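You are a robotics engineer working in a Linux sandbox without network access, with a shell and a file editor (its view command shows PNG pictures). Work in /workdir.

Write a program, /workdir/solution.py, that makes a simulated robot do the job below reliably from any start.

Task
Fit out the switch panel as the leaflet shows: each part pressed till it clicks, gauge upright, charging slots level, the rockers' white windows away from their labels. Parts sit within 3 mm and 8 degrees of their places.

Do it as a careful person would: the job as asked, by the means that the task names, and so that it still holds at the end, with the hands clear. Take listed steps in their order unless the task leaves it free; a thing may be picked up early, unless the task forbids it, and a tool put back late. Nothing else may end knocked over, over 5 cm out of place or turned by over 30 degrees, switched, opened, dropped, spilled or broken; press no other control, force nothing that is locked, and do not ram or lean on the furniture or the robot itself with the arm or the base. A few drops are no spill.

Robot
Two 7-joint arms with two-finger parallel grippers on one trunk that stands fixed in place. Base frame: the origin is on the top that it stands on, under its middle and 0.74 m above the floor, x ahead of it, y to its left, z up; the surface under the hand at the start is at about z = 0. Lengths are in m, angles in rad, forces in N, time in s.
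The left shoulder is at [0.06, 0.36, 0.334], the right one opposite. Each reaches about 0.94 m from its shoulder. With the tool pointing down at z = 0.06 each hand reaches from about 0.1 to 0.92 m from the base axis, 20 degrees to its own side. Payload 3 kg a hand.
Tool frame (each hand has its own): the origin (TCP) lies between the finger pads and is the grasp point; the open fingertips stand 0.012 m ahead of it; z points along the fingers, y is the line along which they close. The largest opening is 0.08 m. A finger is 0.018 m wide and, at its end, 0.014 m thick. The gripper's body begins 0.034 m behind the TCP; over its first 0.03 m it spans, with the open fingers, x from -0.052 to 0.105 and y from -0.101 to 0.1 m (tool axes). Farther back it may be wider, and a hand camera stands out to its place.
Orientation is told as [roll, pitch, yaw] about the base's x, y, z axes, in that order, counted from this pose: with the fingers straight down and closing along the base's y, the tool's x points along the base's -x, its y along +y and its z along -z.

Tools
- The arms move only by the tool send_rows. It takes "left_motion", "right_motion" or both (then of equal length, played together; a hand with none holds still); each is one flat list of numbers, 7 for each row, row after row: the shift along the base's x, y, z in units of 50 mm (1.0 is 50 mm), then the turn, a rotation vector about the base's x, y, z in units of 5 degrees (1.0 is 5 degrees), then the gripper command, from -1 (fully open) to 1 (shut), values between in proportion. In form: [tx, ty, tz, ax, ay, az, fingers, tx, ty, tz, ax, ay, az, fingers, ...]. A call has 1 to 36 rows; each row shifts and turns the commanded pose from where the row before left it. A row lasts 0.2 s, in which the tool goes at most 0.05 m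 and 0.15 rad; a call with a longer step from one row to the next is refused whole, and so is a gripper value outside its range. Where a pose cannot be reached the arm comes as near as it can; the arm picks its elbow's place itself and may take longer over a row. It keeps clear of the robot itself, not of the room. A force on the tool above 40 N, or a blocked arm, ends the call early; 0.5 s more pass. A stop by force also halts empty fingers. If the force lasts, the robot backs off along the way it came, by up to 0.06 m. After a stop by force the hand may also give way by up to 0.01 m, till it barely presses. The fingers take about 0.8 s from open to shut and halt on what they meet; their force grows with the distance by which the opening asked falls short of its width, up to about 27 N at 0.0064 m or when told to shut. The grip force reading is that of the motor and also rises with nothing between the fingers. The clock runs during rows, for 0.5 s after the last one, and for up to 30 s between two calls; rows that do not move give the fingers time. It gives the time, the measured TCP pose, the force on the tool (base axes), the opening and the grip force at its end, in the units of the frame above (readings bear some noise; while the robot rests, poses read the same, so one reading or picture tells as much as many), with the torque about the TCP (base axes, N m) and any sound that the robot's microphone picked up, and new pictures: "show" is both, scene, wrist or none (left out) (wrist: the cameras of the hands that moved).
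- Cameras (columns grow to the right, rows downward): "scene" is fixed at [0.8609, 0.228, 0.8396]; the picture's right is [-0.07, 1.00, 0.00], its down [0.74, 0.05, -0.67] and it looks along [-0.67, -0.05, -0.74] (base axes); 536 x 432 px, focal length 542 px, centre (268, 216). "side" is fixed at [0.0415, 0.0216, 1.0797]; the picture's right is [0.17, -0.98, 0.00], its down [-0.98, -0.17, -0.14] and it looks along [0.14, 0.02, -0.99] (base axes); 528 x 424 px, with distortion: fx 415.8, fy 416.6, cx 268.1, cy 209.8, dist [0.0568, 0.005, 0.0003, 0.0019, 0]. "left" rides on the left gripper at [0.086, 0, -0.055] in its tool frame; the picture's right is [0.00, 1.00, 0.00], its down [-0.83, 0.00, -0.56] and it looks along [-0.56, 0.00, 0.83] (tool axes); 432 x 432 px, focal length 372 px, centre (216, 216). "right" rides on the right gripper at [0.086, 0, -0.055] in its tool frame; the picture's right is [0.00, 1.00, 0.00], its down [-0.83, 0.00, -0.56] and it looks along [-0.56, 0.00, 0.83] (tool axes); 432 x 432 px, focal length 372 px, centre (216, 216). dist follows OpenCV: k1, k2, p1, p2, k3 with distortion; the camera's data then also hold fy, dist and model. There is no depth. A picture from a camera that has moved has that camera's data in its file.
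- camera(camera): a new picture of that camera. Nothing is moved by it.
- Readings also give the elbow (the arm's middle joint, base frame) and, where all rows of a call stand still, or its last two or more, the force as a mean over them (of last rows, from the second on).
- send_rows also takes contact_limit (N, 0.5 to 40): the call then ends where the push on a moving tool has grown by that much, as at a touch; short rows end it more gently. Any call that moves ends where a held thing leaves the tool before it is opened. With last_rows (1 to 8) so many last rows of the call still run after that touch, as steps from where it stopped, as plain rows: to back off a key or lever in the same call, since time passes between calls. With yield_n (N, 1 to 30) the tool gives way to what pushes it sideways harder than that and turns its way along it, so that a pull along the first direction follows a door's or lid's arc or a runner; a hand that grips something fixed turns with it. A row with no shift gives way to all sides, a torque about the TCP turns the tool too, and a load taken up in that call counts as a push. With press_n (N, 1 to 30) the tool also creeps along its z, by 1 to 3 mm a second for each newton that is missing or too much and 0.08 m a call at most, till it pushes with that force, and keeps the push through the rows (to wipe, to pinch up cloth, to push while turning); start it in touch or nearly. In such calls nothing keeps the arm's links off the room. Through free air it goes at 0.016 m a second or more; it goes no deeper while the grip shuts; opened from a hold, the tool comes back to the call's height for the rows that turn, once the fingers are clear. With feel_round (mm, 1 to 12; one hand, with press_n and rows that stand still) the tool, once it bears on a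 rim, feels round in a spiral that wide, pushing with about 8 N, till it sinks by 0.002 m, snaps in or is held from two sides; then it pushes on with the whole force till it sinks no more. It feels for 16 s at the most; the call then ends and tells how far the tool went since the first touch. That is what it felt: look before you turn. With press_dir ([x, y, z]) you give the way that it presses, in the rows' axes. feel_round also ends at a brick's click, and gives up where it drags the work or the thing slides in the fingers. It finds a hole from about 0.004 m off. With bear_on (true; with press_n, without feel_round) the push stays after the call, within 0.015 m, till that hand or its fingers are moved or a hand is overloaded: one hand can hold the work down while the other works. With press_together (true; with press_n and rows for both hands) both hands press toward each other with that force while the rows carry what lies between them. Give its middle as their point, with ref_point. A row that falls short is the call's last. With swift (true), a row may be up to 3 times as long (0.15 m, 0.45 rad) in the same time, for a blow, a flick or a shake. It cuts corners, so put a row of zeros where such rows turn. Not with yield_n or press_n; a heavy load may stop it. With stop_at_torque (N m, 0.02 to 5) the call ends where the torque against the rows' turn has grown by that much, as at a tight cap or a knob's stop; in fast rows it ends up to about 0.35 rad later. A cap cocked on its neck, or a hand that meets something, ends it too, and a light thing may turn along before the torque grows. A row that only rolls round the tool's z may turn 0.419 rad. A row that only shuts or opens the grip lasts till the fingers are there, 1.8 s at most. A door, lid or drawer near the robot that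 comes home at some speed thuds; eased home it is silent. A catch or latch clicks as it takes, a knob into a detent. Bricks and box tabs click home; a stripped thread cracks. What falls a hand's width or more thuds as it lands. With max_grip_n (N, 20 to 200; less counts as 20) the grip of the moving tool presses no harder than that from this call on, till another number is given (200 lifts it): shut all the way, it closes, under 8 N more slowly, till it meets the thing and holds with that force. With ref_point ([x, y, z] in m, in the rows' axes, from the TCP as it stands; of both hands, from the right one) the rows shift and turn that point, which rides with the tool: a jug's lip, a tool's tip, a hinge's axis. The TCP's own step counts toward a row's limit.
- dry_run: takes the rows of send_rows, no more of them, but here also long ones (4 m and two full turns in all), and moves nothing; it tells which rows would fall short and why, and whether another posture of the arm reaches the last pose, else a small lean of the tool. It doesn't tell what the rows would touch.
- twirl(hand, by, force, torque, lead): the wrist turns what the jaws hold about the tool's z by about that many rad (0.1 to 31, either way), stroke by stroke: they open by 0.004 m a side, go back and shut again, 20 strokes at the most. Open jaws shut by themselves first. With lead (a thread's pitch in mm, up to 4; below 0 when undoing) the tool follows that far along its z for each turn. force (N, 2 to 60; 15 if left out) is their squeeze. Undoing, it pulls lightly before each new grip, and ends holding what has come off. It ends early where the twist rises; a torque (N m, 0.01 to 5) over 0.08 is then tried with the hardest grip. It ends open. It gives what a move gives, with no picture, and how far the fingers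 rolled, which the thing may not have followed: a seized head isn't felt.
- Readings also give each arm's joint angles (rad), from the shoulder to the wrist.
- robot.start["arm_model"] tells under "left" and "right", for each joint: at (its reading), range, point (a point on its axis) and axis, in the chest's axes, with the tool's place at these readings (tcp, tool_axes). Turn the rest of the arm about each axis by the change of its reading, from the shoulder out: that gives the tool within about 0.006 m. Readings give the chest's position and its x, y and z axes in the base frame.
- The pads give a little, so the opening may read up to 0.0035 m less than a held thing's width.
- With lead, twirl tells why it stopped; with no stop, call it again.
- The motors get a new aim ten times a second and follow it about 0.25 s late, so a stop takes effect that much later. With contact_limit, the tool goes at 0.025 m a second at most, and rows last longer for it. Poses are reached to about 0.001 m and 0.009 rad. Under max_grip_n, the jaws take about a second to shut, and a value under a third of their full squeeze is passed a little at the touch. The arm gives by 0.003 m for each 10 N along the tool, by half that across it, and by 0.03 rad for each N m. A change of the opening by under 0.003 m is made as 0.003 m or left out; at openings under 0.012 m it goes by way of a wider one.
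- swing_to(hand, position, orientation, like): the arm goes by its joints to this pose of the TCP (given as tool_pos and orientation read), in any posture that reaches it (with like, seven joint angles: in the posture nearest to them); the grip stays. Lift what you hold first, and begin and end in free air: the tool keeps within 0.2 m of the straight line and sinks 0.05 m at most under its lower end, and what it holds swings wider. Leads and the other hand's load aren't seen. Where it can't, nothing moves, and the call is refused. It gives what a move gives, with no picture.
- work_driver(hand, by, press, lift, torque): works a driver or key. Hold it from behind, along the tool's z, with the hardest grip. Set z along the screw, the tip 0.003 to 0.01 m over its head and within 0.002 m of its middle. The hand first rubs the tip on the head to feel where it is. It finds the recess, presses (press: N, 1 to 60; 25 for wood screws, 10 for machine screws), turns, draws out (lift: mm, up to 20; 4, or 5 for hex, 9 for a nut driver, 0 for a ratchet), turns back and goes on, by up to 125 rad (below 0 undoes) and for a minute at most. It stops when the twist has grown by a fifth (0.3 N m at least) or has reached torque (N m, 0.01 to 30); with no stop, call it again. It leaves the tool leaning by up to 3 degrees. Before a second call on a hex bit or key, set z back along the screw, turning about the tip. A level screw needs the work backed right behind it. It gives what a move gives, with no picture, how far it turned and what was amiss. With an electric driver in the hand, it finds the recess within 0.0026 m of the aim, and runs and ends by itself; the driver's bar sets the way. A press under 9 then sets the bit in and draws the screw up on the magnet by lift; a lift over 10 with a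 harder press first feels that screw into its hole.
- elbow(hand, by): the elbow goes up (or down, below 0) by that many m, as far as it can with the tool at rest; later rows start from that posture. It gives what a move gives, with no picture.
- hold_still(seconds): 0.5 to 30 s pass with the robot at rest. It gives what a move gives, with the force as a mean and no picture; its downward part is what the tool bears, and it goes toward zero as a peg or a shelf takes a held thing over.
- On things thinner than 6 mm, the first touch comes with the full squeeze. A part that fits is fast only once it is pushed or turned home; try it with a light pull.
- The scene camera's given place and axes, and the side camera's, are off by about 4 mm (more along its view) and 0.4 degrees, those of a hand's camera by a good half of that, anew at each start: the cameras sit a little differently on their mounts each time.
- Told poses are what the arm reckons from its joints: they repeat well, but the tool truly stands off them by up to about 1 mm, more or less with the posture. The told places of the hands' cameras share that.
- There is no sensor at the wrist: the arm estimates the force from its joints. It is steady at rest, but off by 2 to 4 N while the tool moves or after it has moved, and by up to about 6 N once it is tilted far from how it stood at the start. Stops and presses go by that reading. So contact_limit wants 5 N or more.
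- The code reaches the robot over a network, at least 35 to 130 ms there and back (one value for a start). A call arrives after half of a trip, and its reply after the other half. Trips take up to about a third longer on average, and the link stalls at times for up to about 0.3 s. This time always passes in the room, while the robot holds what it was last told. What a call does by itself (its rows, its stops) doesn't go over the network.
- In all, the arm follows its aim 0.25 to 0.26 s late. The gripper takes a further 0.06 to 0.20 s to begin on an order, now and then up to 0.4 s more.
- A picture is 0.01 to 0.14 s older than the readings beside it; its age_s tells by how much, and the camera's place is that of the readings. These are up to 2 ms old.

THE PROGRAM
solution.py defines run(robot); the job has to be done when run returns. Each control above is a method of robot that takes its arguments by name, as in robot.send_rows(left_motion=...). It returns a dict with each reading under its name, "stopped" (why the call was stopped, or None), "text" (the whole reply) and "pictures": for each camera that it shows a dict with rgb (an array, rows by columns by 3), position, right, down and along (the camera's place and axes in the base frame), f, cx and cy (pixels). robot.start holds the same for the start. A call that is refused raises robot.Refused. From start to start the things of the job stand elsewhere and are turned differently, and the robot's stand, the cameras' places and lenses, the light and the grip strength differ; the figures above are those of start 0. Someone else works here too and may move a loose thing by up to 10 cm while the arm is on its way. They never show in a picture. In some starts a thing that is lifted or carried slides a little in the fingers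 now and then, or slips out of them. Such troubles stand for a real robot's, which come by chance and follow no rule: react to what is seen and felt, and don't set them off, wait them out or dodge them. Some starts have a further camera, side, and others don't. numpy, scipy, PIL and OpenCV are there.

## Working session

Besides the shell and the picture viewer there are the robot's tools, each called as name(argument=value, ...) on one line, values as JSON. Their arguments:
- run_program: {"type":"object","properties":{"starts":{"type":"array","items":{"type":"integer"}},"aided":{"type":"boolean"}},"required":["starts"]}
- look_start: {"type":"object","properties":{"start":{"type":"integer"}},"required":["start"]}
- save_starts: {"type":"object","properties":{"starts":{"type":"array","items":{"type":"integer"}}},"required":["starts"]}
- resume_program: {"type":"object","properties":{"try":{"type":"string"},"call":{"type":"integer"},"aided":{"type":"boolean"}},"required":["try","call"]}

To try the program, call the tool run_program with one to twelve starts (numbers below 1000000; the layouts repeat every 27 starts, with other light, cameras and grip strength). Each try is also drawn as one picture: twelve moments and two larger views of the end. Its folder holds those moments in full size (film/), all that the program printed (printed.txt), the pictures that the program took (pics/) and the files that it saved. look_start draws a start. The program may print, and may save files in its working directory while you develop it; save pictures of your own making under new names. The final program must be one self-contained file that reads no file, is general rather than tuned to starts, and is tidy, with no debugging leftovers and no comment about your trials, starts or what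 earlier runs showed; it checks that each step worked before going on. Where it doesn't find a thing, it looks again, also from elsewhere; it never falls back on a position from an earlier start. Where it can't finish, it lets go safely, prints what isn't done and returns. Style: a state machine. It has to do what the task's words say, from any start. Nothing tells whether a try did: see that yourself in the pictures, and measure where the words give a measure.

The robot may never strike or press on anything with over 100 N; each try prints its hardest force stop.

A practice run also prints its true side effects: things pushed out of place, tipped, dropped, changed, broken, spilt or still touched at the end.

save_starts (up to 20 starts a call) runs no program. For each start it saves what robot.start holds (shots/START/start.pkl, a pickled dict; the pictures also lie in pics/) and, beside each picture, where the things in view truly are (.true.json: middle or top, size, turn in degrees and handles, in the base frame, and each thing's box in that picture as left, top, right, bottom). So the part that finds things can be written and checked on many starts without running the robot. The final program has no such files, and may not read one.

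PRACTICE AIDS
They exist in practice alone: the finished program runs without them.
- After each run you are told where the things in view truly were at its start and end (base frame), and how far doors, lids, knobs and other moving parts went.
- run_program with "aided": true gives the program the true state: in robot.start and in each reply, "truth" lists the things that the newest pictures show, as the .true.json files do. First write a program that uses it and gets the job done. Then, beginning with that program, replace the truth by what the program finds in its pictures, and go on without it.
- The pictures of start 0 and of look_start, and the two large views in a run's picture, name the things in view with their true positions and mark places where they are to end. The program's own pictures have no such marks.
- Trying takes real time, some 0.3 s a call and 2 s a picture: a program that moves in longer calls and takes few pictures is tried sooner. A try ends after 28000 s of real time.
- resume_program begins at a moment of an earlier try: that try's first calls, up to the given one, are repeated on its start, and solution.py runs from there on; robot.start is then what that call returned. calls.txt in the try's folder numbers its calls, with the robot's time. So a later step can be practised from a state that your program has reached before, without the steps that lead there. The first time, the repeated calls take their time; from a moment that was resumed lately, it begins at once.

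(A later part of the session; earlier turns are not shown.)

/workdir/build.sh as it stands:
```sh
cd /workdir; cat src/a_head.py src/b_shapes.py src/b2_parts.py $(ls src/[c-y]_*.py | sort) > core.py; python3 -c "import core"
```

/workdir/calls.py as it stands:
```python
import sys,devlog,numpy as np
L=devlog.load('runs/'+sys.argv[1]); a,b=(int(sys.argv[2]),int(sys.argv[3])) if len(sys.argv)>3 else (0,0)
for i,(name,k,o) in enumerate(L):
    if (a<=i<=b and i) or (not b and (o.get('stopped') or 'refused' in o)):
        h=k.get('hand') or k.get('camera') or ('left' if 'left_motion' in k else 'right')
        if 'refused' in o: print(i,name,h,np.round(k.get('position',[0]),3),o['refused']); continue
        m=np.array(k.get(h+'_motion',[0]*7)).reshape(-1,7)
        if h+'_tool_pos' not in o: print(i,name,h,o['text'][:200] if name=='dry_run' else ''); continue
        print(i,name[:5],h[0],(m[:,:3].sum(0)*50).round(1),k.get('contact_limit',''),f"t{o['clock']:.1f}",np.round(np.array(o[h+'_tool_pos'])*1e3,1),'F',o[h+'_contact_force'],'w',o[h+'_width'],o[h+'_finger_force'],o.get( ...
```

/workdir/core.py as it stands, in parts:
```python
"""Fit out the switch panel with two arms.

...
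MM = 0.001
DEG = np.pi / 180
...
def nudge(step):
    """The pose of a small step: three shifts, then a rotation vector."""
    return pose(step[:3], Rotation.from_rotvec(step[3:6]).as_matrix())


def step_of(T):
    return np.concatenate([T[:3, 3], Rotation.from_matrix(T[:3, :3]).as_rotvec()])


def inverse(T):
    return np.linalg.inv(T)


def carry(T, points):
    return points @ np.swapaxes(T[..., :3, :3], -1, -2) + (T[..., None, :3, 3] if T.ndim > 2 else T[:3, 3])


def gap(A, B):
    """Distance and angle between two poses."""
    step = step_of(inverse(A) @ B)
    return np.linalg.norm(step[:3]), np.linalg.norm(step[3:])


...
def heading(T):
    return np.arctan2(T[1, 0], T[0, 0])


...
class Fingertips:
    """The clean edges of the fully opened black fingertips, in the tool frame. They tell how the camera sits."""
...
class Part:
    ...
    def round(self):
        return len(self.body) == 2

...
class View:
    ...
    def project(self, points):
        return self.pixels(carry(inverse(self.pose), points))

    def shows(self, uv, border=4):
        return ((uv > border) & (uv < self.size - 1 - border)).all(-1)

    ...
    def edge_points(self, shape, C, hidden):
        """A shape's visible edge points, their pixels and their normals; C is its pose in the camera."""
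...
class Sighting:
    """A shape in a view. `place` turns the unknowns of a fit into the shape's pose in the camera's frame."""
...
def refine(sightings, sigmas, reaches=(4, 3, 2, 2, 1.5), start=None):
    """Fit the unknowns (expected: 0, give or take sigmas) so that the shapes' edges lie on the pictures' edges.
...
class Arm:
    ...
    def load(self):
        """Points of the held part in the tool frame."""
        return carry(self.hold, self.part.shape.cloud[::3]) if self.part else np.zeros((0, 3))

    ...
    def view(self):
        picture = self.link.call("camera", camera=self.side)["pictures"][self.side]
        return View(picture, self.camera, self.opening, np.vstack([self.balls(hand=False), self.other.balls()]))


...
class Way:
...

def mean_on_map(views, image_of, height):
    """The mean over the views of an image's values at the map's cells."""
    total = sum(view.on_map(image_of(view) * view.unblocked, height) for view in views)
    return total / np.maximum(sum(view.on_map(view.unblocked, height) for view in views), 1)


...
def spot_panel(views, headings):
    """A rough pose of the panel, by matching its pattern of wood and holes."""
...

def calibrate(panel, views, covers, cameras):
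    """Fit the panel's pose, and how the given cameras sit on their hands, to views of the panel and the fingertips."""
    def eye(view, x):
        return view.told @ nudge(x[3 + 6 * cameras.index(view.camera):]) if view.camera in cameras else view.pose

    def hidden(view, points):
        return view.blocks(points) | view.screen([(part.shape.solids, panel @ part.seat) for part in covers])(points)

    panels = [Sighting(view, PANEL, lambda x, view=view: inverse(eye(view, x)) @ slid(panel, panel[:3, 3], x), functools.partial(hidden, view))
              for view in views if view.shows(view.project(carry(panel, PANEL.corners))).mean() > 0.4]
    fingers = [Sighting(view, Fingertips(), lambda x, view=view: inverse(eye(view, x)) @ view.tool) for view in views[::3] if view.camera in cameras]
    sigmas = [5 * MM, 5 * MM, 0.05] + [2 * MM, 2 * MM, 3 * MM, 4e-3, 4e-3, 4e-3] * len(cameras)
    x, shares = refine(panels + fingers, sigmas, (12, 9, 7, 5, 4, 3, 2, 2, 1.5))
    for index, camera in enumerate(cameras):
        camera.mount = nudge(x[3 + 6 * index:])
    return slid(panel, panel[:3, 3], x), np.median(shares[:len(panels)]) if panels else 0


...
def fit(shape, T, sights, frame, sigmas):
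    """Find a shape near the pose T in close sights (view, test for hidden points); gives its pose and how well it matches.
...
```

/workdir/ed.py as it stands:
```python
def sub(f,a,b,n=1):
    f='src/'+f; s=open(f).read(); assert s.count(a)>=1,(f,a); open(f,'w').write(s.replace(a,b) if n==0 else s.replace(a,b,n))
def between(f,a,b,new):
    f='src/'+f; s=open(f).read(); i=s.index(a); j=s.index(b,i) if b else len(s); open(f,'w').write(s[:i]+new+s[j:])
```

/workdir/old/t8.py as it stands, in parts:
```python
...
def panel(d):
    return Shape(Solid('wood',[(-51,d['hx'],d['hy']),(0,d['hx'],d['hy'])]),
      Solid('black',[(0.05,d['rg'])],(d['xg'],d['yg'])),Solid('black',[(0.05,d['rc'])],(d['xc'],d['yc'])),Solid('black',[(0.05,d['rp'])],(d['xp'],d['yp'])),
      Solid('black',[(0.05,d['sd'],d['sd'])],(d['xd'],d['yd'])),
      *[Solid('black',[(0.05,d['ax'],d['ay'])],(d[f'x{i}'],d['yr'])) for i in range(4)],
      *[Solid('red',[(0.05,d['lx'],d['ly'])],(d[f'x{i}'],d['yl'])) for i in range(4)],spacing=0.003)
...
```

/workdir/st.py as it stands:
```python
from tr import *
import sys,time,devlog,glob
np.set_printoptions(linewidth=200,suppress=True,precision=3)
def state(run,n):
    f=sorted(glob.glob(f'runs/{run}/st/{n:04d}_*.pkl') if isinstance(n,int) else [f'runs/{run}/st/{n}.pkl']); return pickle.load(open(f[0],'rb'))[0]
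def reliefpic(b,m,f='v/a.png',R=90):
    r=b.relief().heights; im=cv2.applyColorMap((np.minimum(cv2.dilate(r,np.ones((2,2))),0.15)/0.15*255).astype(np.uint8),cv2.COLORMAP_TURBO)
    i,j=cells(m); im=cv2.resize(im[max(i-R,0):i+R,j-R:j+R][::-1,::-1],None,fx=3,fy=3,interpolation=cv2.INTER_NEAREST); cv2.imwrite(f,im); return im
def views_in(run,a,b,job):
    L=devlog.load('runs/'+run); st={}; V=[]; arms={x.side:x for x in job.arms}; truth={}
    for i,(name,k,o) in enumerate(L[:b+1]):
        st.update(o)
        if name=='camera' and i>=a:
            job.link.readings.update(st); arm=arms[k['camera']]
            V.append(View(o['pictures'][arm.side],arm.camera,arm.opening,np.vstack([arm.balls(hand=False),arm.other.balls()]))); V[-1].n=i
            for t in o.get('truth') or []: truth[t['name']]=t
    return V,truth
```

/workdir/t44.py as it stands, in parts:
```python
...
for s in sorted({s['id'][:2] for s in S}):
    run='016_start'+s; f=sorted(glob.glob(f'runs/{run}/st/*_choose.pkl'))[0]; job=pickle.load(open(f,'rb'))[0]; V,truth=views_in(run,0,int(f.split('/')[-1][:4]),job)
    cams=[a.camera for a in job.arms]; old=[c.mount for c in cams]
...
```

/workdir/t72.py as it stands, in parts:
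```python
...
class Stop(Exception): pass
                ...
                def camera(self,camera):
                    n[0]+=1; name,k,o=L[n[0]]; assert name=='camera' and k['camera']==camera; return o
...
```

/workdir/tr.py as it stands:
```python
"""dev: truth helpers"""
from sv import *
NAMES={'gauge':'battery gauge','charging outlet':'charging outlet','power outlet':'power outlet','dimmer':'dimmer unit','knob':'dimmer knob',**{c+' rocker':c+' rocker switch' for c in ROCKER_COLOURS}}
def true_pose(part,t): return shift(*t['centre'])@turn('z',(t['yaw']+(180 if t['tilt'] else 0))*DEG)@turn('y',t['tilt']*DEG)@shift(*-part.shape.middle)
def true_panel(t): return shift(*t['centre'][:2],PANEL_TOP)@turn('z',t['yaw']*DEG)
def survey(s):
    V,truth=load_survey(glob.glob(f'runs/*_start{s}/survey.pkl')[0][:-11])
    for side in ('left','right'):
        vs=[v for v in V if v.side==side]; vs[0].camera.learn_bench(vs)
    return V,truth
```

View /workdir/v/a.png

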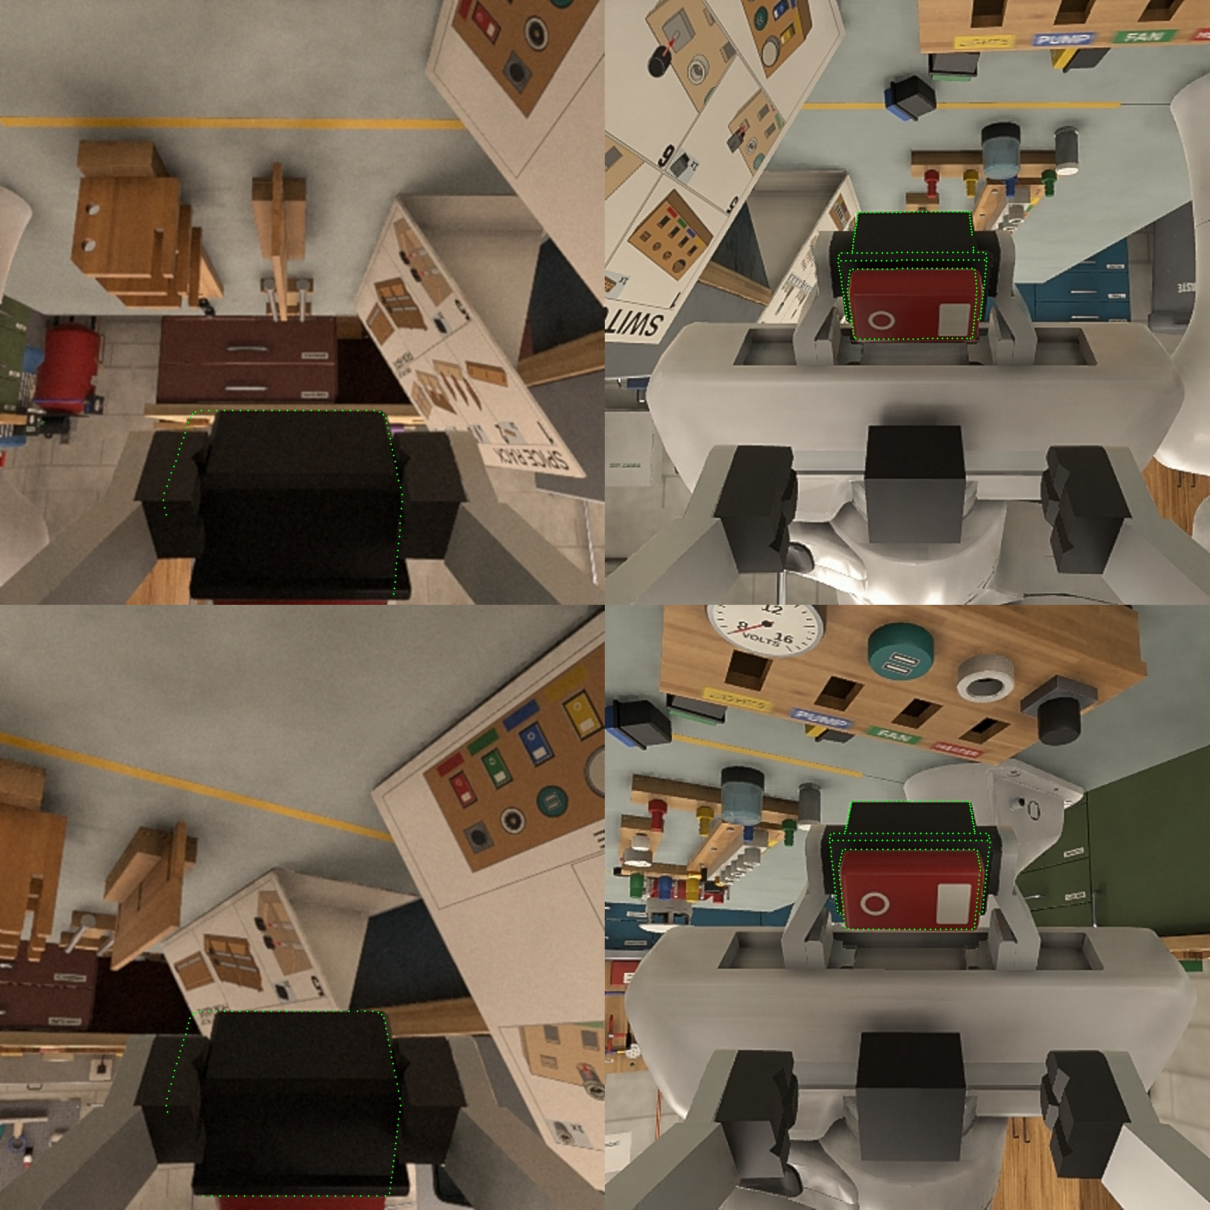

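```bash
cd /workdir && export OPENBLAS_NUM_THREADS=1 && cat src/d_view.py && cat > t81.py <<'E'
from st import *
for r in sorted(glob.glob('runs/03[2]_*'))+sorted(glob.glob('runs/028_*')):
    f=sorted(glob.glob(r+'/st/*_choose.pkl'))
    if not f: continue
    job=pickle.load(open(f[0],'rb'))[0]
    print(r,*[np.round(step_of(a.camera.mount)*([1e3]*3+[1/DEG]*3),2) for a in job.arms])
E
python t81.py; grep "fit " runs/032_start62/trace.txt | grep -v panel | cut -c7-140 | sed -n 1,30p
```

```text
# ==================================================================================== pictures

def sample(image, uv, border=cv2.BORDER_REPLICATE):
    """The image's values at pixel places of any shape (..., 2)."""
    flat = uv.reshape(-1, 2).astype(np.float32)
    grid = np.resize(flat, (-(-len(flat) // 1024), 1024, 2))
    values = cv2.remap(image, grid, None, cv2.INTER_LINEAR, borderMode=border)
    return values.reshape(grid.size // 2, -1)[:len(flat)].reshape(uv.shape[:-1] + image.shape[2:])


def ramp(values, zero, one):
    return np.clip((values - zero) / (one - zero), 0, 1)


def tints(rgb):
    """Log red over green, log blue over green and log brightness."""
    logs = np.log(cv2.GaussianBlur(np.float32(rgb), (0, 0), 1.0) + 2)
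    return np.dstack([logs[..., 0] - logs[..., 1], logs[..., 2] - logs[..., 1], logs.mean(2)])


class Camera:
    """What is learned about one hand's camera: how it truly sits and how it renders the bench."""

    def __init__(self):
        self.mount = np.eye(4)
        self.bench_tint = None

    def learn_bench(self, views):
        """The bench has the commonest tint in pictures taken from high up."""
        values = np.vstack([tints(view.rgb)[::3, ::3].reshape(-1, 3) for view in views])
        counts, *bins = np.histogram2d(values[:, 0], values[:, 1], 200, [[-0.5, 0.5]] * 2)
        peak = np.unravel_index(ndimage.gaussian_filter(counts, 1.5).argmax(), counts.shape)
        near = np.hypot(values[:, 0] - bins[0][peak[0]], values[:, 1] - bins[1][peak[1]]) < 0.025
        self.bench_tint = np.median(values[near], 0)


class View:
    """A picture from a hand's camera, and the robot's body as it stood then."""

    def __init__(self, picture, camera, opening, robot_balls=np.zeros((0, 4))):
        self.camera, self.opening, self.robot_balls = camera, opening, robot_balls
        self.focal = np.array([picture["f"], picture.get("fy", picture["f"])])
        self.centre = np.array([picture["cx"], picture["cy"]]) - 0.5
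        self.rgb = np.ascontiguousarray(picture["rgb"])
        if picture.get("dist") is not None:
            K = np.array([[self.focal[0], 0, self.centre[0]], [0, self.focal[1], self.centre[1]], [0, 0, 1]])
            self.rgb = cv2.undistort(self.rgb, K, np.array(picture["dist"], float))
        axes = np.column_stack([picture["right"], picture["down"], picture["along"]])
        self.told = pose(picture["position"], Rotation.from_matrix(axes).as_matrix())
        self.tool = self.told @ inverse(CAMERA_MOUNT)
        self.size = np.array(self.rgb.shape[1::-1])
        self.smooth = cv2.GaussianBlur(np.float32(self.rgb), (0, 0), 0.7)

    @property
    def pose(self):
        return self.told @ self.camera.mount

    def pixels(self, points):
        """Pixel places of points given in the camera's frame."""
        return points[..., :2] / np.maximum(points[..., 2:], 1e-3) * self.focal + self.centre

    def project(self, points):
        return self.pixels(carry(inverse(self.pose), points))

    def shows(self, uv, border=4):
        return ((uv > border) & (uv < self.size - 1 - border)).all(-1)

    def silhouette(self, clouds):
        """A mask of the convex outlines of clouds given in the base frame."""
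        mask = np.zeros(self.size[::-1], np.uint8)
        for cloud in clouds:
            cv2.fillConvexPoly(mask, cv2.convexHull(self.project(cloud).clip(-3000, 3000).round().astype(np.int32)), 1)
        return mask

    def unblocked(self):
        """1 where the robot does not hide the bench."""
        fingers = [carry(self.tool, np.array(list(itertools.product(*zip(low - MM, high + MM))))) for low, high in hand_boxes(self.opening)[4:]]
        blocked = self.silhouette(fingers) > 0
        rays = unit(np.dstack([(np.indices(self.size).T - self.centre) / self.focal, np.ones(self.size[::-1])]))[::2, ::2]
        centres = carry(inverse(self.pose), self.robot_balls[:, :3])
        distances = np.linalg.norm(centres, axis=1)
        cosines = np.sqrt(np.maximum(1 - (self.robot_balls[:, 3] / distances) ** 2, 0))
        behind = (np.float32(rays) @ np.float32(unit(centres).T) > cosines).any(2)
        return 1 - (blocked | (cv2.resize(behind.astype(np.uint8), self.size.tolist()) > 0)).astype(np.float32)

    def blocks(self, points):
        """Which points, given in the camera's frame, the robot may hide."""
        return sample(self.unblocked, self.pixels(points)) < 0.9

    def screen(self, things=()):
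        """A test for which points, given in the camera's frame, lie behind the fingers or behind things (solids, pose)."""
        things = [(hand_solids(round(self.opening / MM))[4:], self.tool), *things]
        placed = [(solid, inverse(T) @ self.pose) for solids, T in things for solid in solids]
        return lambda points: np.any([solid.hides(carry(C, points), C[:3, 3]) for solid, C in placed], 0)

    def tints(self):
        """Each pixel's tint relative to the bench in this picture's light."""
        values = tints(self.rgb) - self.camera.bench_tint
        bench = (np.hypot(values[..., 0], values[..., 1]) < 0.025) & (abs(values[..., 2]) < 0.7)
        values[..., 2] -= np.median(np.r_[values[bench, 2], np.zeros(3000)])
        return values

    def paints(self):
        """For each of the PAINTS, how well each pixel agrees with it, from 0 to 100."""
        red, blue, light = np.moveaxis(self.tints(), 2, 0)
        strength, hue = np.hypot(red - 0.04, blue), np.arctan2(blue, red - 0.04)
        coloured = ramp(strength, 0.08, 0.2)
        other = 1 - ramp(np.hypot(red, blue), 0.04, 0.02) * ramp(light, -0.9, -0.6) * ramp(light, 0.35, 0.2)
        shares = [other * ramp(light, -0.3, -0.7), other * (1 - coloured) * ramp(light, -1.1, -0.7), other * (1 - coloured) * ramp(light, -0.2, 0.2)]
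        shares += [coloured * ramp(abs(wrap(hue - angle * DEG)), 22 * DEG, 10 * DEG) for angle in HUES.values()]
        return (100 * np.array(shares)).astype(np.uint8)

    def paint(self, name):
        return self.paints[PAINTS.index(name)] / np.float32(100)

    def grain(self):
        """The direction of the edges near each pixel, as a complex number of twice their angle."""
        slope = (cv2.Sobel(self.smooth, -1, 1, 0) + 1j * cv2.Sobel(self.smooth, -1, 0, 1)) / 8
        return ndimage.gaussian_filter(-(slope ** 2).sum(2) / ((abs(slope) ** 2).sum(2) + 80), 1.2)

    def bare_bench(self):
        """255 where the picture surely shows nothing but the bench."""
        red, blue, light = np.moveaxis(self.tints(), 2, 0)
        light = cv2.morphologyEx(light, cv2.MORPH_CLOSE, np.ones((5, 5)))
        even = np.hypot(cv2.Sobel(light, -1, 1, 0), cv2.Sobel(light, -1, 0, 1)) < 0.3
        bench = (np.hypot(red, blue) < 0.03) & (light > -0.9) & (light < 0.36) & (self.smooth.max(2) < 248)
        bench = cv2.morphologyEx(bench.astype(np.uint8), cv2.MORPH_CLOSE, np.ones((3, 3))) * even * self.unblocked.astype(np.uint8)
        _, labels, stats, _ = cv2.connectedComponentsWithStats(cv2.erode(bench, np.ones((3, 3)), borderValue=0), connectivity=4)
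        return np.uint8(255) * ((stats[:, cv2.CC_STAT_AREA] > 400)[labels] & (labels > 0))

    def on_map(self, image, height):
        """An image of this view laid out on the map's cells at a height."""
        K = np.array([[self.focal[0], 0, self.centre[0]], [0, self.focal[1], self.centre[1]], [0, 0, 1]])
        cell_to_point = np.array([[0, CELL, MAP_CORNER[0] + CELL / 2], [CELL, 0, MAP_CORNER[1] + CELL / 2], [0, 0, height], [0, 0, 1]])
        H = K @ inverse(self.pose)[:3] @ cell_to_point
        laid = cv2.warpPerspective(image, H, MAP_SHAPE[::-1], flags=cv2.INTER_LINEAR | cv2.WARP_INVERSE_MAP)
        laid[H[2, 0] * np.arange(MAP_SHAPE[1]) + H[2, 1] * np.arange(MAP_SHAPE[0])[:, None] + H[2, 2] < 0] = 0
        return laid

    def edge_points(self, shape, C, hidden):
        """A shape's visible edge points, their pixels and their normals; C is its pose in the camera."""
        points, directions = shape.outline(inverse(C)[:3, 3])
        uv = self.pixels(carry(C, points))
        along = self.pixels(carry(C, points + MM * directions)) - uv
        normals = unit(along)[:, ::-1] * [1, -1]
        lengths = np.linalg.norm(along, axis=1)
        keep = self.shows(uv) & (lengths > 0.3 * np.median(lengths))
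        keep &= ~hidden(carry(C, points))
        return points[keep], uv[keep], normals[keep]

    def nearest_edges(self, uv, normals, reach):
        """How far along its normal the picture's edge lies from each pixel place, and how strong it is."""
        steps = np.arange(-reach - 1, reach + 1.01, 0.5)
        across = normals[:, ::-1] * [1, -1]
        places = uv[:, None, None] + steps[:, None, None] * normals[:, None, None] + np.array([-1, 0, 1])[:, None] * across[:, None, None]
        profile = sample(self.smooth, places).mean(2)
        slope = np.linalg.norm(profile[:, 2:] - profile[:, :-2], axis=2)
        before, middle, after = slope[:, :-2], slope[:, 1:-1], slope[:, 2:]
        peaks = np.where((middle >= before) & (middle > after), middle, 0)
        best = (np.sqrt(peaks) * np.exp(-0.5 * (steps[2:-2] / reach) ** 2)).argmax(1)
        before, middle, after, strength = (values[np.arange(len(uv)), best] for values in (before, middle, after, peaks))
        between_steps = np.clip(0.5 * (before - after) / np.minimum(before - 2 * middle + after, -1e-6), -0.5, 0.5)
        return steps[2:-2][best] + 0.5 * between_steps, strength


@dataclass
class Sighting:
    """A shape in a view. `place` turns the unknowns of a fit into the shape's pose in the camera's frame."""
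    view: View
    shape: Shape
    place: object
    hidden: object = lambda points: np.zeros(len(points), bool)


def refine(sightings, sigmas, reaches=(4, 3, 2, 2, 1.5), start=None):
    """Fit the unknowns (expected: 0, give or take sigmas) so that the shapes' edges lie on the pictures' edges.

    Gives the unknowns and, for each sighting, the share of its edge points that found their edge.
    """
    sigmas = np.asarray(sigmas, float)
    x = np.zeros(len(sigmas)) if start is None else np.array(start, float)
    shares = np.zeros(len(sightings))
    for reach in reaches:
        rows, misses, weights, owners = [], [], [], []
        for index, s in enumerate(sightings):
            C = s.place(x)
            points, uv, normals = s.view.edge_points(s.shape, C, s.hidden)
            if len(points) < 8:
                continue
            miss, strength = s.view.nearest_edges(uv, normals, reach)
            moved = np.array([s.place(x + 1e-5 * change) for change in np.eye(len(x))])
            rows.append(((s.view.pixels(carry(moved, points)) - uv) * normals).sum(2).T / 1e-5)
            misses.append(miss)
            weights.append(strength ** 2 / (strength ** 2 + 8.0 ** 2) * min(1, 120 / len(points)))
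            owners.append(np.full(len(points), index))
            shares[index] = np.mean((abs(miss) < 1) & (strength > 3))
        if not rows:
            break
        J, miss, weight = np.vstack(rows), np.concatenate(misses), np.concatenate(weights)
        step = np.zeros(len(x))
        for _ in range(5):
            w = weight / (1 + ((miss - J @ step) / (0.3 * reach)) ** 2) ** 2 / 0.6 ** 2
            step = np.linalg.solve(J.T @ (J * w[:, None]) + np.diag(sigmas ** -2), J.T @ (w * miss) - x / sigmas ** 2)
        x += step
    return x, shares


runs/032_start104 [-2.49 -1.08  1.94 -0.05 -0.11  0.19] [ 1.17 -0.46 -4.91 -0.12 -0.25  0.02]
runs/032_start62 [ 0.38  1.98 -0.2  -0.39 -0.07 -0.1 ] [ 1.24  1.84  1.17  0.16 -0.56 -0.02]
runs/032_start77 [ 0.98  1.9  -0.56  0.1  -0.02 -0.29] [-0.13  0.63 -3.48 -0.13 -0.07  0.38]
runs/032_start79 [ 1.08  1.58  0.8   0.08 -0.03  0.23] [-0.06 -2.16  0.33 -0.02  0.06  0.12]
runs/028_start30 [ 2.62  0.68  0.71  0.18 -0.18  0.07] [-0.05  1.45 -2.95  0.31  0.07 -0.19]
runs/028_start31 [-0.75  0.93 -0.69  0.23  0.08 -0.09] [ 1.17 -0.96 -1.4   0.25  0.25  0.  ]
runs/028_start32 [ 1.35 -0.95 -1.41 -0.01 -0.05 -0.2 ] [ 0.29  0.92 -5.18  0.1   0.02  0.3 ]
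runs/028_start35 [-0.19 -0.73 -0.14  0.09 -0.03 -0.12] [-0.17  0.23 -2.48  0.27  0.32 -0.25]
runs/028_start43 [ 1.08  1.43  2.39 -0.08  0.08  0.03] [-1.86 -1.1   3.4   0.34  0.12 -0.3 ]
runs/028_start44 [ 0.62 -0.04  2.11 -0.05 -0.    0.27] [1.4  0.85 2.36 0.25 0.02 0.03]
fit gauge m 0.88 moved [-3.3  1.8 -1.2] [-0.1 -0.1 -0.4] truth-err [-3.6  2.6 -1.6] tilt 0/0 yaw 113/114.0
fit gauge m 0.96 moved [0.5 2.6 0.9] [ 0.3 -0.1 -0. ] truth-err [-2.7 -3.5 -1.8] tilt 1/0 yaw -178/-177.0
fit gauge m 0.97 moved [-0.  -0.1  0. ] [-0.1  0.1 -0. ] truth-err [-2.5 -3.6 -1.8] tilt 0/0 yaw -177/-177.0
fit gauge m 0.86 moved [-0.  -0.   0.2] [ 0.   0.1 -0. ] truth-err [-2.2 -2.8 -2.5] tilt 0/0 yaw -178/-177.0
fit chargi m 0.59 moved [ 0.2 -1.1 -0.3] [0.1 0.2 0.5] truth-err [ 0.9 -0.6 -0.7] tilt 0/0 yaw 19/-161.0
fit chargi m 0.99 moved [-0.8 -0.6  2. ] [-0.1  0.2  0.2] truth-err [ 0.7  0.8 -2.1] tilt 0/0 yaw 2/-177.0
fit chargi m 0.97 moved [ 0.1  0.  -0.3] [-0.1  0.2  0.4] truth-err [ 0.3  0.3 -1.9] tilt 0/0 yaw 3/-177.0
fit chargi m 0.96 moved [-0.3  0.  -0. ] [ 0.  -0.1  0.4] truth-err [ 0.5  0.9 -2.2] tilt 0/0 yaw 2/-178.0
fit chargi m 0.82 moved [ 0.5 -0.7 -1.2] [ 0.3  0.1 -0.1] truth-err [-0.3 -0.  -3. ] tilt 0/0 yaw 3/-178.0
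fit power  m 0.74 moved [ 0.1  1.1 -0.4] [0.2 0.1 2.8] truth-err [-0.1  1.5 -0.4] tilt 82/82 yaw -60/120.0
fit power  m 0.63 moved [ 1.8 -0.5 -4.6] [ 0.2 -1.  -0. ] truth-err [-0.6  5.6  1.4] tilt 46/47 yaw -90/90.0
fit power  m 0.63 moved [ 1.8 -0.5 -4.6] [ 0.2 -1.  -0. ] truth-err [-0.6  5.6  1.4] tilt 46/47 yaw -90/90.0
fit power  m 0.61 moved [-0.1 -0.   0.1] [ 0.2 -0.1  0.2] truth-err [-0.6  5.6  1.5] tilt 46/47 yaw -90/90.0
fit power  m 0.61 moved [-0.1 -0.   0.1] [ 0.2 -0.1  0.2] truth-err [-0.6  5.6  1.5] tilt 46/47 yaw -90/90.0
fit power  m 0.72 moved [ 1.1  1.1 -0.2] [0.  0.  0.1] truth-err [ 1.6  0.8 -0.1] tilt 82/82 yaw 150/-114.0
fit power  m 0.77 moved [ 0.2 -1.4 -0.5] [-0.1 -0.1  0. ] truth-err [ 1.3 -0.8 -0.4] tilt 82/82 yaw 133/-132.0
fit power  m 0.74 moved [ 0.1  0.8 -0.5] [0.1 0.1 0.7] truth-err [-0.8  1.4 -0.4] tilt 82/82 yaw -42/-124.0
fit power  m 0.55 moved [ 3.  -1.4 -4.9] [0.  1.  0.8] truth-err [-1.7  6.6  0.6] tilt 42/42 yaw -90/-140.0
fit power  m 0.64 moved [ 3.6 -0.7 -5.5] [-0.4  1.2  2. ] truth-err [-1.2  7.5  0.5] tilt 42/42 yaw -90/-140.0
fit power  m 0.64 moved [ 0.3  0.6 -1.2] [-0.1  0.5  1. ] truth-err [-1.4  7.5  1. ] tilt 43/42 yaw -90/-140.0
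fit power  m 0.63 moved [ 0.4  0.5 -1.3] [-0.1  0.6  0.9] truth-err [-1.5  7.6  1.1] tilt 43/42 yaw -90/-140.0
fit power  m 0.77 moved [ 1.3  2.4 -1.9] [-0.5  0.8  0.1] truth-err [-4.8 -0.6 -2. ] tilt 1/1 yaw -13/-54.0
fit power  m 0.75 moved [-0.7  0.   0.7] [0.1 0.8 0.1] truth-err [-5.7  0.3 -2.8] tilt 1/0 yaw -12/-53.0
fit power  m 0.84 moved [ 0.3 -0.   0.2] [ 0.1 -0.2  0. ] truth-err [-5.  -0.5 -2.8] tilt 0/0 yaw -12/-53.0
fit power  m 0.87 moved [ 0.6 -0.1 -1. ] [ 0.1 -0.3 -0. ] truth-err [-4.5 -0.3 -2.7] tilt 0/0 yaw -12/-53.0
fit dimmer m 0.82 moved [-1.2 -3.8 -0.4] [0.2 0.1 0.3] truth-err [-1.1 -3.9 -0. ] tilt 76/76 yaw 99/-81.0
fit dimmer m 0.85 moved [ 5.  -0.3 -0.4] [ 0.1  0.  -0.4] truth-err [ 1.7  0.9 -0.1] tilt 76/76 yaw 39/-141.0
fit dimmer m 0.73 moved [ 0.6 -0.9 -0.5] [-0.  -0.1 -1.2] truth-err [ 0.8 -1.2 -0.2] tilt 76/76 yaw 68/-111.0
fit dimmer m 0.55 moved [-1.5  1.2 -0. ] [-0.1 -0.  -0.3] truth-err [-1.6  1.3 -0.2] tilt 140/140 yaw -80/100.0
fit dimmer m 0.68 moved [ 3.9 -2.3 -0.6] [ 0.1 -0.  -1. ] truth-err [ 0.7  0.5 -0.3] tilt 76/76 yaw 110/-69.0
```

```bash
cd /workdir && export OPENBLAS_NUM_THREADS=1 && cat > t82.py <<'E'
from st import *
run=sys.argv[1]
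f=sorted(glob.glob(f'runs/{run}/st/*_choose.pkl'))[0]; job=pickle.load(open(f,'rb'))[0]; n=int(f.split('/')[-1][:4])
L=devlog.load('runs/'+run)
for s in 'left','right':
    p=L[0][2]['pictures'][s]; print(s,{k:np.round(v,4) if not isinstance(v,str) else v for k,v in p.items() if k in('f','fy','cx','cy','dist','model')},p['rgb'].shape)
V,truth=views_in(run,0,n,job)
t=truth['switch panel']; print({k:t[k] for k in t if k in('centre','yaw')}, job.bench.panel[:3,3],heading(job.bench.panel)/DEG)
ims=[]
for v in V:
    if v.camera is job.arms[1].camera and len(ims)<2 and v.shows(v.project(carry(job.bench.panel,PANEL.corners))).mean()>0.8:
        im=cv2.resize(v.rgb[:,:,::-1],None,fx=1.5,fy=1.5,interpolation=cv2.INTER_CUBIC)
        for sh,T in (PANEL,job.bench.panel),(Fingertips(),v.tool):
            _,uv,_=v.edge_points(sh,inverse(v.pose)@T,lambda p:np.zeros(len(p),bool))
            for u in uv: cv2.circle(im,tuple(np.round((u+0.5)*1.5-0.5).astype(int).tolist()),1,(0,255,0),-1)
        ims.append(im)
cv2.imwrite('v/a.png',np.hstack(ims))
E
python t82.py 032_start62
```

```text
left {'f': np.float64(371.5), 'cx': np.float64(216.0), 'cy': np.float64(216.0)} (432, 432, 3)
right {'f': np.float64(371.5), 'cx': np.float64(216.0), 'cy': np.float64(216.0)} (432, 432, 3)
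{'centre': [0.277, 0.127, 0.026], 'yaw': -177.0} [0.277 0.127 0.051] -177.55496121858542
```

View /workdir/v/a.png

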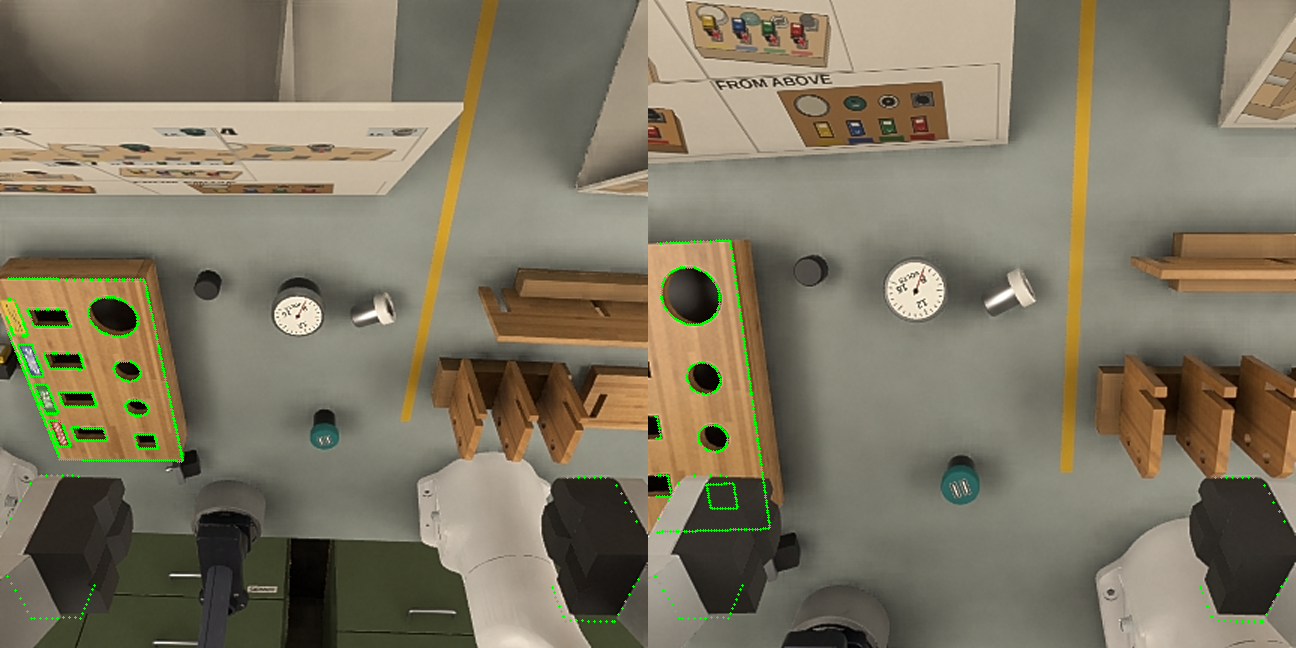

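```bash
cd /workdir && export OPENBLAS_NUM_THREADS=1 && cat t48.py | head -40; ls runs | tr '\n' ' '; ls runs/*/log.pkl | wc -l; df -h /workdir | tail -1
```

```text
"""study on all recorded surveys against the truth"""
from st import *
import os,core
def cases():
    for s in list(range(27,52))+[53]:
        yield s,(lambda s=s:(*survey(s),None))
    for run in sorted(glob.glob('runs/016*')):
        T=[l.split() for l in open(run+'/trace.txt') if ' t=' in l and l[0].isdigit()]
        for a,b in zip(T,T[1:]):
            if a[2]=='survey' and int(a[0])>10 and int(a[0])<400 or a[2]=='survey' and '28' in run and int(a[0])>10:
                def f(run=run,a=a,b=b):
                    job=state(run[5:],f'{int(b[0]):04d}_{b[2]}'); return (*views_in(run[5:],int(a[0]),int(b[0]),job),job)
                yield run[-2:]+'/'+a[0],f
for i,(s,f) in enumerate(cases()):
    if i%2!=int(sys.argv[1]): continue
    V,truth,job=f(); b=Bench(); t0=time.time()
    if job:
        b.panel=job.bench.panel
        for p,o in zip(b.parts,job.bench.parts): p.seated,p.seat=o.seated,o.seat
    b.study(V,[]); out=[]
    for p in b.parts:
        if p.seated or NAMES[p.name] not in truth: continue
        if p.pose is None: out.append(p.name+' MISSING'); continue
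        e=np.linalg.norm(carry(p.pose,p.shape.middle)-truth[NAMES[p.name]]['centre'])
        if e>0.005: out.append(f'{p.name} {e*1e3:.0f}')
    if not job: pickle.dump((b.panel,b.roof,[(p.pose,p.seat) for p in b.parts]),open(f'v/bench{s}.pkl','wb'))
    print(s,f'{time.time()-t0:.0f}s',out,flush=True)
012_start27 012_start28 013_start29 013_start30 013_start31 013_start32 013_start33 013_start34 013_start35 013_start36 013_start37 013_start38 013_start39 013_start40 014_start41 014_start42 014_start43 014_start44 014_start45 014_start46 014_start47 014_start48 014_start49 014_start50 014_start51 014_start53 015_start28 015_start42 016_start28 016_start31 016_start33 016_start38 016_start42 016_start47 017_start42 018_start42 019_start31 019_start32 019_start33 019_start34 019_start35 019_start36 019_start37 019_start38 020_start37 021_start37 022_start29 022_start30 022_start37 022_start41 022_start45 022_start53 023_start27 023_start30 023_start39 023_start40 023_start48 023_start53 024_start40 025_start40 026_start40 027_start40 028_start30 028_start31 028_start32 028_start35 028_start43 028_start44 029_start35 030_start35 031_start62 031_start73 031_start76 031_start77 031_start78 031_start79 032_start104 032_start62 032_start77 032_start79 43
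/dev/vda        252G   21G   61G  26% /
```

```bash
cd /workdir && export OPENBLAS_NUM_THREADS=1 && cat tr.py && python - <<'E'
from ed import *
sub('g_find.py','''def calibrate(panel, views, covers, cameras):''','''def rough_mount(views):
    """How the camera of these views sits on its hand, as far as the fingertips in them tell."""
    fingers = [Sighting(view, Fingertips(), lambda x, view=view: inverse(view.told @ nudge(x)) @ view.tool) for view in views]
    starts = itertools.product(np.arange(-6, 7, 3) * MM, np.arange(-6, 7, 3) * MM, [-3 * MM, 3 * MM])
    return max((refine(fingers, MOUNT_SIGMAS, (8, 5, 3, 2, 1.5), [*start, 0, 0, 0]) for start in starts), key=lambda fit: fit[1].sum())[0]


def calibrate(panel, views, covers, cameras):''')
sub('g_find.py','''    sigmas = [5 * MM, 5 * MM, 0.05] + [2 * MM, 2 * MM, 3 * MM, 4e-3, 4e-3, 4e-3] * len(cameras)
    x, shares = refine(panels + fingers, sigmas, (12, 9, 7, 5, 4, 3, 2, 2, 1.5))
''','''    sigmas = [5 * MM, 5 * MM, 0.05] + MOUNT_SIGMAS * len(cameras)
    x = np.concatenate([np.zeros(3)] + [rough_mount([s.view for s in fingers if s.view.camera is camera]) for camera in cameras])
    x, shares = refine(panels + fingers, sigmas, (12, 9, 7, 5, 4, 3, 2, 2, 1.5), x)
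    calibrate.shares=[np.mean([h for h,s in zip(shares[len(panels):],fingers) if s.view.camera is c]) for c in cameras]
''')
sub('g_find.py','''def mean_on_map(views''','''MOUNT_SIGMAS = [2 * MM, 2 * MM, 3 * MM, 4e-3, 4e-3, 4e-3]  # how far a hand's camera may sit from where it is told


def mean_on_map(views''')
E
sh build.sh
cat > t83.py <<'E'
from st import *
import core,os
runs=[r[5:-8] for r in sorted(glob.glob('runs/*/log.pkl'))]
seen=set(); out=[]
for r in runs[::-1]:
    s=r.split('start')[1]
    f=sorted(glob.glob(f'runs/{r}/st/*_choose.pkl'))
    if s in seen or not f or int(f[0].split('/')[-1][:4])>110 or not glob.glob(f'runs/{r}/st/0000*') : continue
    seen.add(s); out.append((r,f[0]))
for r,f in out[int(sys.argv[1])::2]:
    try: job=pickle.load(open(f,'rb'))[0]
    except Exception as e: print(r,'x'); continue
    V,truth=views_in(r,0,int(f.split('/')[-1][:4]),job); cams=[a.camera for a in job.arms]; old=[c.mount for c in cams]
    for c in cams: c.mount=np.eye(4)
    t0=time.time(); P,m=calibrate(spot_panel(V,heading(job.bench.panel)+np.arange(-3,4,3)*DEG),V,[],cams)
    print(r,f'{m:.2f}',np.round(calibrate.shares,2),*[np.round(step_of(c.mount)[:3]*1e3,1) for c in cams],'chg',*[np.round(gap(c.mount,o)[0]*1e3,1) for c,o in zip(cams,old)],np.round((P[:2,3]-truth['switch panel']['centre'][:2])*1e3,1),f'{time.time()-t0:.0f}s',flush=True)
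E
python t83.py 0 > v/o0.txt 2>&1 & python t83.py 1 > v/o1.txt 2>&1; wait; cat v/o0.txt v/o1.txt
```

```text
"""dev: truth helpers"""
from sv import *
NAMES={'gauge':'battery gauge','charging outlet':'charging outlet','power outlet':'power outlet','dimmer':'dimmer unit','knob':'dimmer knob',**{c+' rocker':c+' rocker switch' for c in ROCKER_COLOURS}}
def true_pose(part,t): return shift(*t['centre'])@turn('z',(t['yaw']+(180 if t['tilt'] else 0))*DEG)@turn('y',t['tilt']*DEG)@shift(*-part.shape.middle)
def true_panel(t): return shift(*t['centre'][:2],PANEL_TOP)@turn('z',t['yaw']*DEG)
def survey(s):
    V,truth=load_survey(glob.glob(f'runs/*_start{s}/survey.pkl')[0][:-11])
    for side in ('left','right'):
        vs=[v for v in V if v.side==side]; vs[0].camera.learn_bench(vs)
    return V,truth
032_start79 0.94 [0.99 0.97] [1.1 1.6 0.8] [ 0.  -3.1  1.8] chg 0.0 1.7 [1.7 0.8] 3s
032_start62 0.98 [0.97 0.97] [ 0.4  3.  -1.6] [-2.3  0.5 -2.8] chg 1.7 5.5 [-0.4 -0.1] 3s
028_start44 0.95 [0.96 0.98] [ 0.6 -0.   2.1] [1.4 0.9 2.4] chg 0.0 0.0 [-1.2  0.4] 3s
028_start35 0.99 [0.98 0.93] [-0.2 -0.7 -0.1] [-0.2  0.2 -2.5] chg 0.0 0.0 [-1.1  0.5] 3s
028_start31 0.98 [1.   0.95] [-0.8  0.9 -0.7] [ 1.2 -1.  -1.4] chg 0.0 0.0 [ 0.2 -0. ] 3s
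023_start53 0.96 [0.95 0.98] [1.7 1.7 1.2] [-0.3  0.2 -0. ] chg 0.0 0.0 [-0.1  0. ] 2s
023_start40 0.87 [0.99 0.91] [-1.1 -0.9 -0.3] [-1.1  1.4  2.8] chg 0.0 0.0 [-0.9 -0.9] 3s
023_start27 1.00 [0.98 0.97] [-0.6  0.4  1.1] [ 1.9  2.8 -1.1] chg 0.0 0.0 [1.5 0.6] 3s
022_start41 0.98 [0.99 0.98] [-0.   0.3  0.8] [ 2.2 -0.4 -1.9] chg 0.0 0.0 [0.3 0.4] 3s
022_start29 0.95 [0.98 0.97] [ 2.   0.5 -5.2] [1.4 2.6 2. ] chg 5.7 0.2 [ 0.6 -2.4] 3s
032_start77 0.96 [0.99 0.94] [ 1.   1.9 -0.6] [-0.4  2.3 -5.7] chg 0.1 2.8 [-0.6  1.5] 3s
032_start104 0.98 [0.97 0.94] [-2.5 -1.1  1.9] [ 1.2 -0.5 -4.9] chg 0.0 0.0 [ 0.  -0.5] 3s
028_start43 0.96 [0.95 0.96] [1.1 1.5 2.4] [-1.5 -2.2  4.9] chg 0.1 1.9 [0.5 0.6] 3s
028_start32 0.95 [0.97 0.98] [ 1.3 -1.  -1.4] [ 0.3  0.9 -5.2] chg 0.0 0.0 [-1.2 -0.1] 3s
028_start30 0.97 [0.98 0.97] [2.6 0.7 0.7] [-0.1  1.5 -2.9] chg 0.0 0.0 [-0.8 -0.3] 3s
023_start48 0.98 [0.98 0.96] [2.6 0.2 5.1] [0.5 0.8 1.1] chg 0.0 0.0 [ 0.2 -0.6] 3s
023_start39 0.98 [0.98 0.97] [ 1.8 -3.  -3.2] [ 1.1 -2.2 -1.6] chg 0.0 0.0 [ 0.2 -0.1] 3s
022_start45 0.97 [0.98 0.96] [ 2.1  0.3 -1. ] [-1.2 -0.1 -0.6] chg 0.0 0.0 [-0.7  0.1] 3s
022_start37 0.98 [0.99 0.98] [-1.3 -0.2 -1.7] [ 2.6 -0.7 -3.5] chg 0.0 0.0 [-0.9  0.4] 3s
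```

```bash
cd /workdir && export OPENBLAS_NUM_THREADS=1 && python - <<'E'
from ed import *
sub('g_find.py','''    calibrate.shares=[np.mean([h for h,s in zip(shares[len(panels):],fingers) if s.view.camera is c]) for c in cameras]
''','')
E
sh build.sh; python calls.py 032_start79 | cut -c1-220; echo; python calls.py 032_start77 | cut -c1-200 | head -30
```

```text
372 send_ r [-0.1 -0.5 -2.2]  t608.6 [124.2  86.9  68.1] F [2.1, -0.3, -0.7] w 0.0328 39.2 snap stopped in row 1 (right hand): the force on the tool passed its limit 
498 send_ r [  0.   0. -19.] 6 t792.3 [147.  148.3  80.1] F [0.8, -1.0, 2.0] w 0.0 30.1  stopped in row 1 (right hand): the force on the tool changed by as muc
523 swing_to left [0.508 0.448 0.733] it found no way there; nothing moved
525 swing_to left [0.508 0.448 0.733] it found no way there; nothing moved
527 swing_to left [0.508 0.448 0.733] it found no way there; nothing moved
529 swing_to left [0.213 0.754 0.503] it found no way there; nothing moved
530 swing_to left [0.408 0.649 0.618] it found no way there; nothing moved
531 swing_to left [0.473 0.556 0.676] it found no way there; nothing moved
533 swing_to left [0.408 0.649 0.618] it found no way there; nothing moved
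535 swing_to left [0.213 0.754 0.503] it found no way there; nothing moved
536 swing_to left [0.318 0.71  0.568] it found no way there; nothing moved
538 swing_to left [0.213 0.754 0.503] it found no way there; nothing moved

81 swing l [0 0 0]  t144.1 [ 230.5 -105.3  143.1] F [1.8, 1.1, -0.8] w 0.0034 0.1 thud stopped (left hand): the held thing left the tool; the commanded pose 
180 send_ l [  0.    0.  109.5]  t317.5 [ 253.8 -102.2  132.1] F [-0.5, 0.6, -1.1] w 0.009 0.1  stopped in row 5 (left hand): the held thing left the tool; the comman
578 send_ l [  0.    0.  114.9]  t983.9 [ 343.  -149.8  136.4] F [0.4, 1.4, -0.4] w 0.0 19.1 thud stopped in row 6 (left hand): the held thing left the tool; the comman
918 send_ r [  0.   0. -29.] 8 t1492.5 [241.9   1.3  94. ] F [-1.4, -1.4, 2.4] w 0.0363 30.5  stopped in row 8 (right hand): the force on the tool changed by as muc
919 send_ r [ -0.3   0.8 -21.4] 8 t1493.7 [241.8   1.3  93.9] F [-0.2, -2.2, 2.4] w 0.0363 30.9  stopped in row 3 (right hand): the force on the tool changed by as muc
959 send_ r [ 0.   0.  96.2]  t1553.6 [410.9 227.4  99.1] F [-0.6, -1.3, 1.2] w 0.0 7.7  stopped in row 4 (right hand): the held thing left the tool; the comma
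1092 send_ r [  0.   0. -29.] 8 t1761.5 [241.3  56.2  93.7] F [-0.1, -3.1, 1.4] w 0.036 30.9  stopped in row 9 (right hand): the force on the tool changed by as muc
1292 send_ r [  0.   0. -29.] 8 t2071.5 [241.9 116.   96.9] F [-0.3, -0.8, 2.2] w 0.036 31.3  stopped in row 9 (right hand): the force on the tool changed by as muc
```

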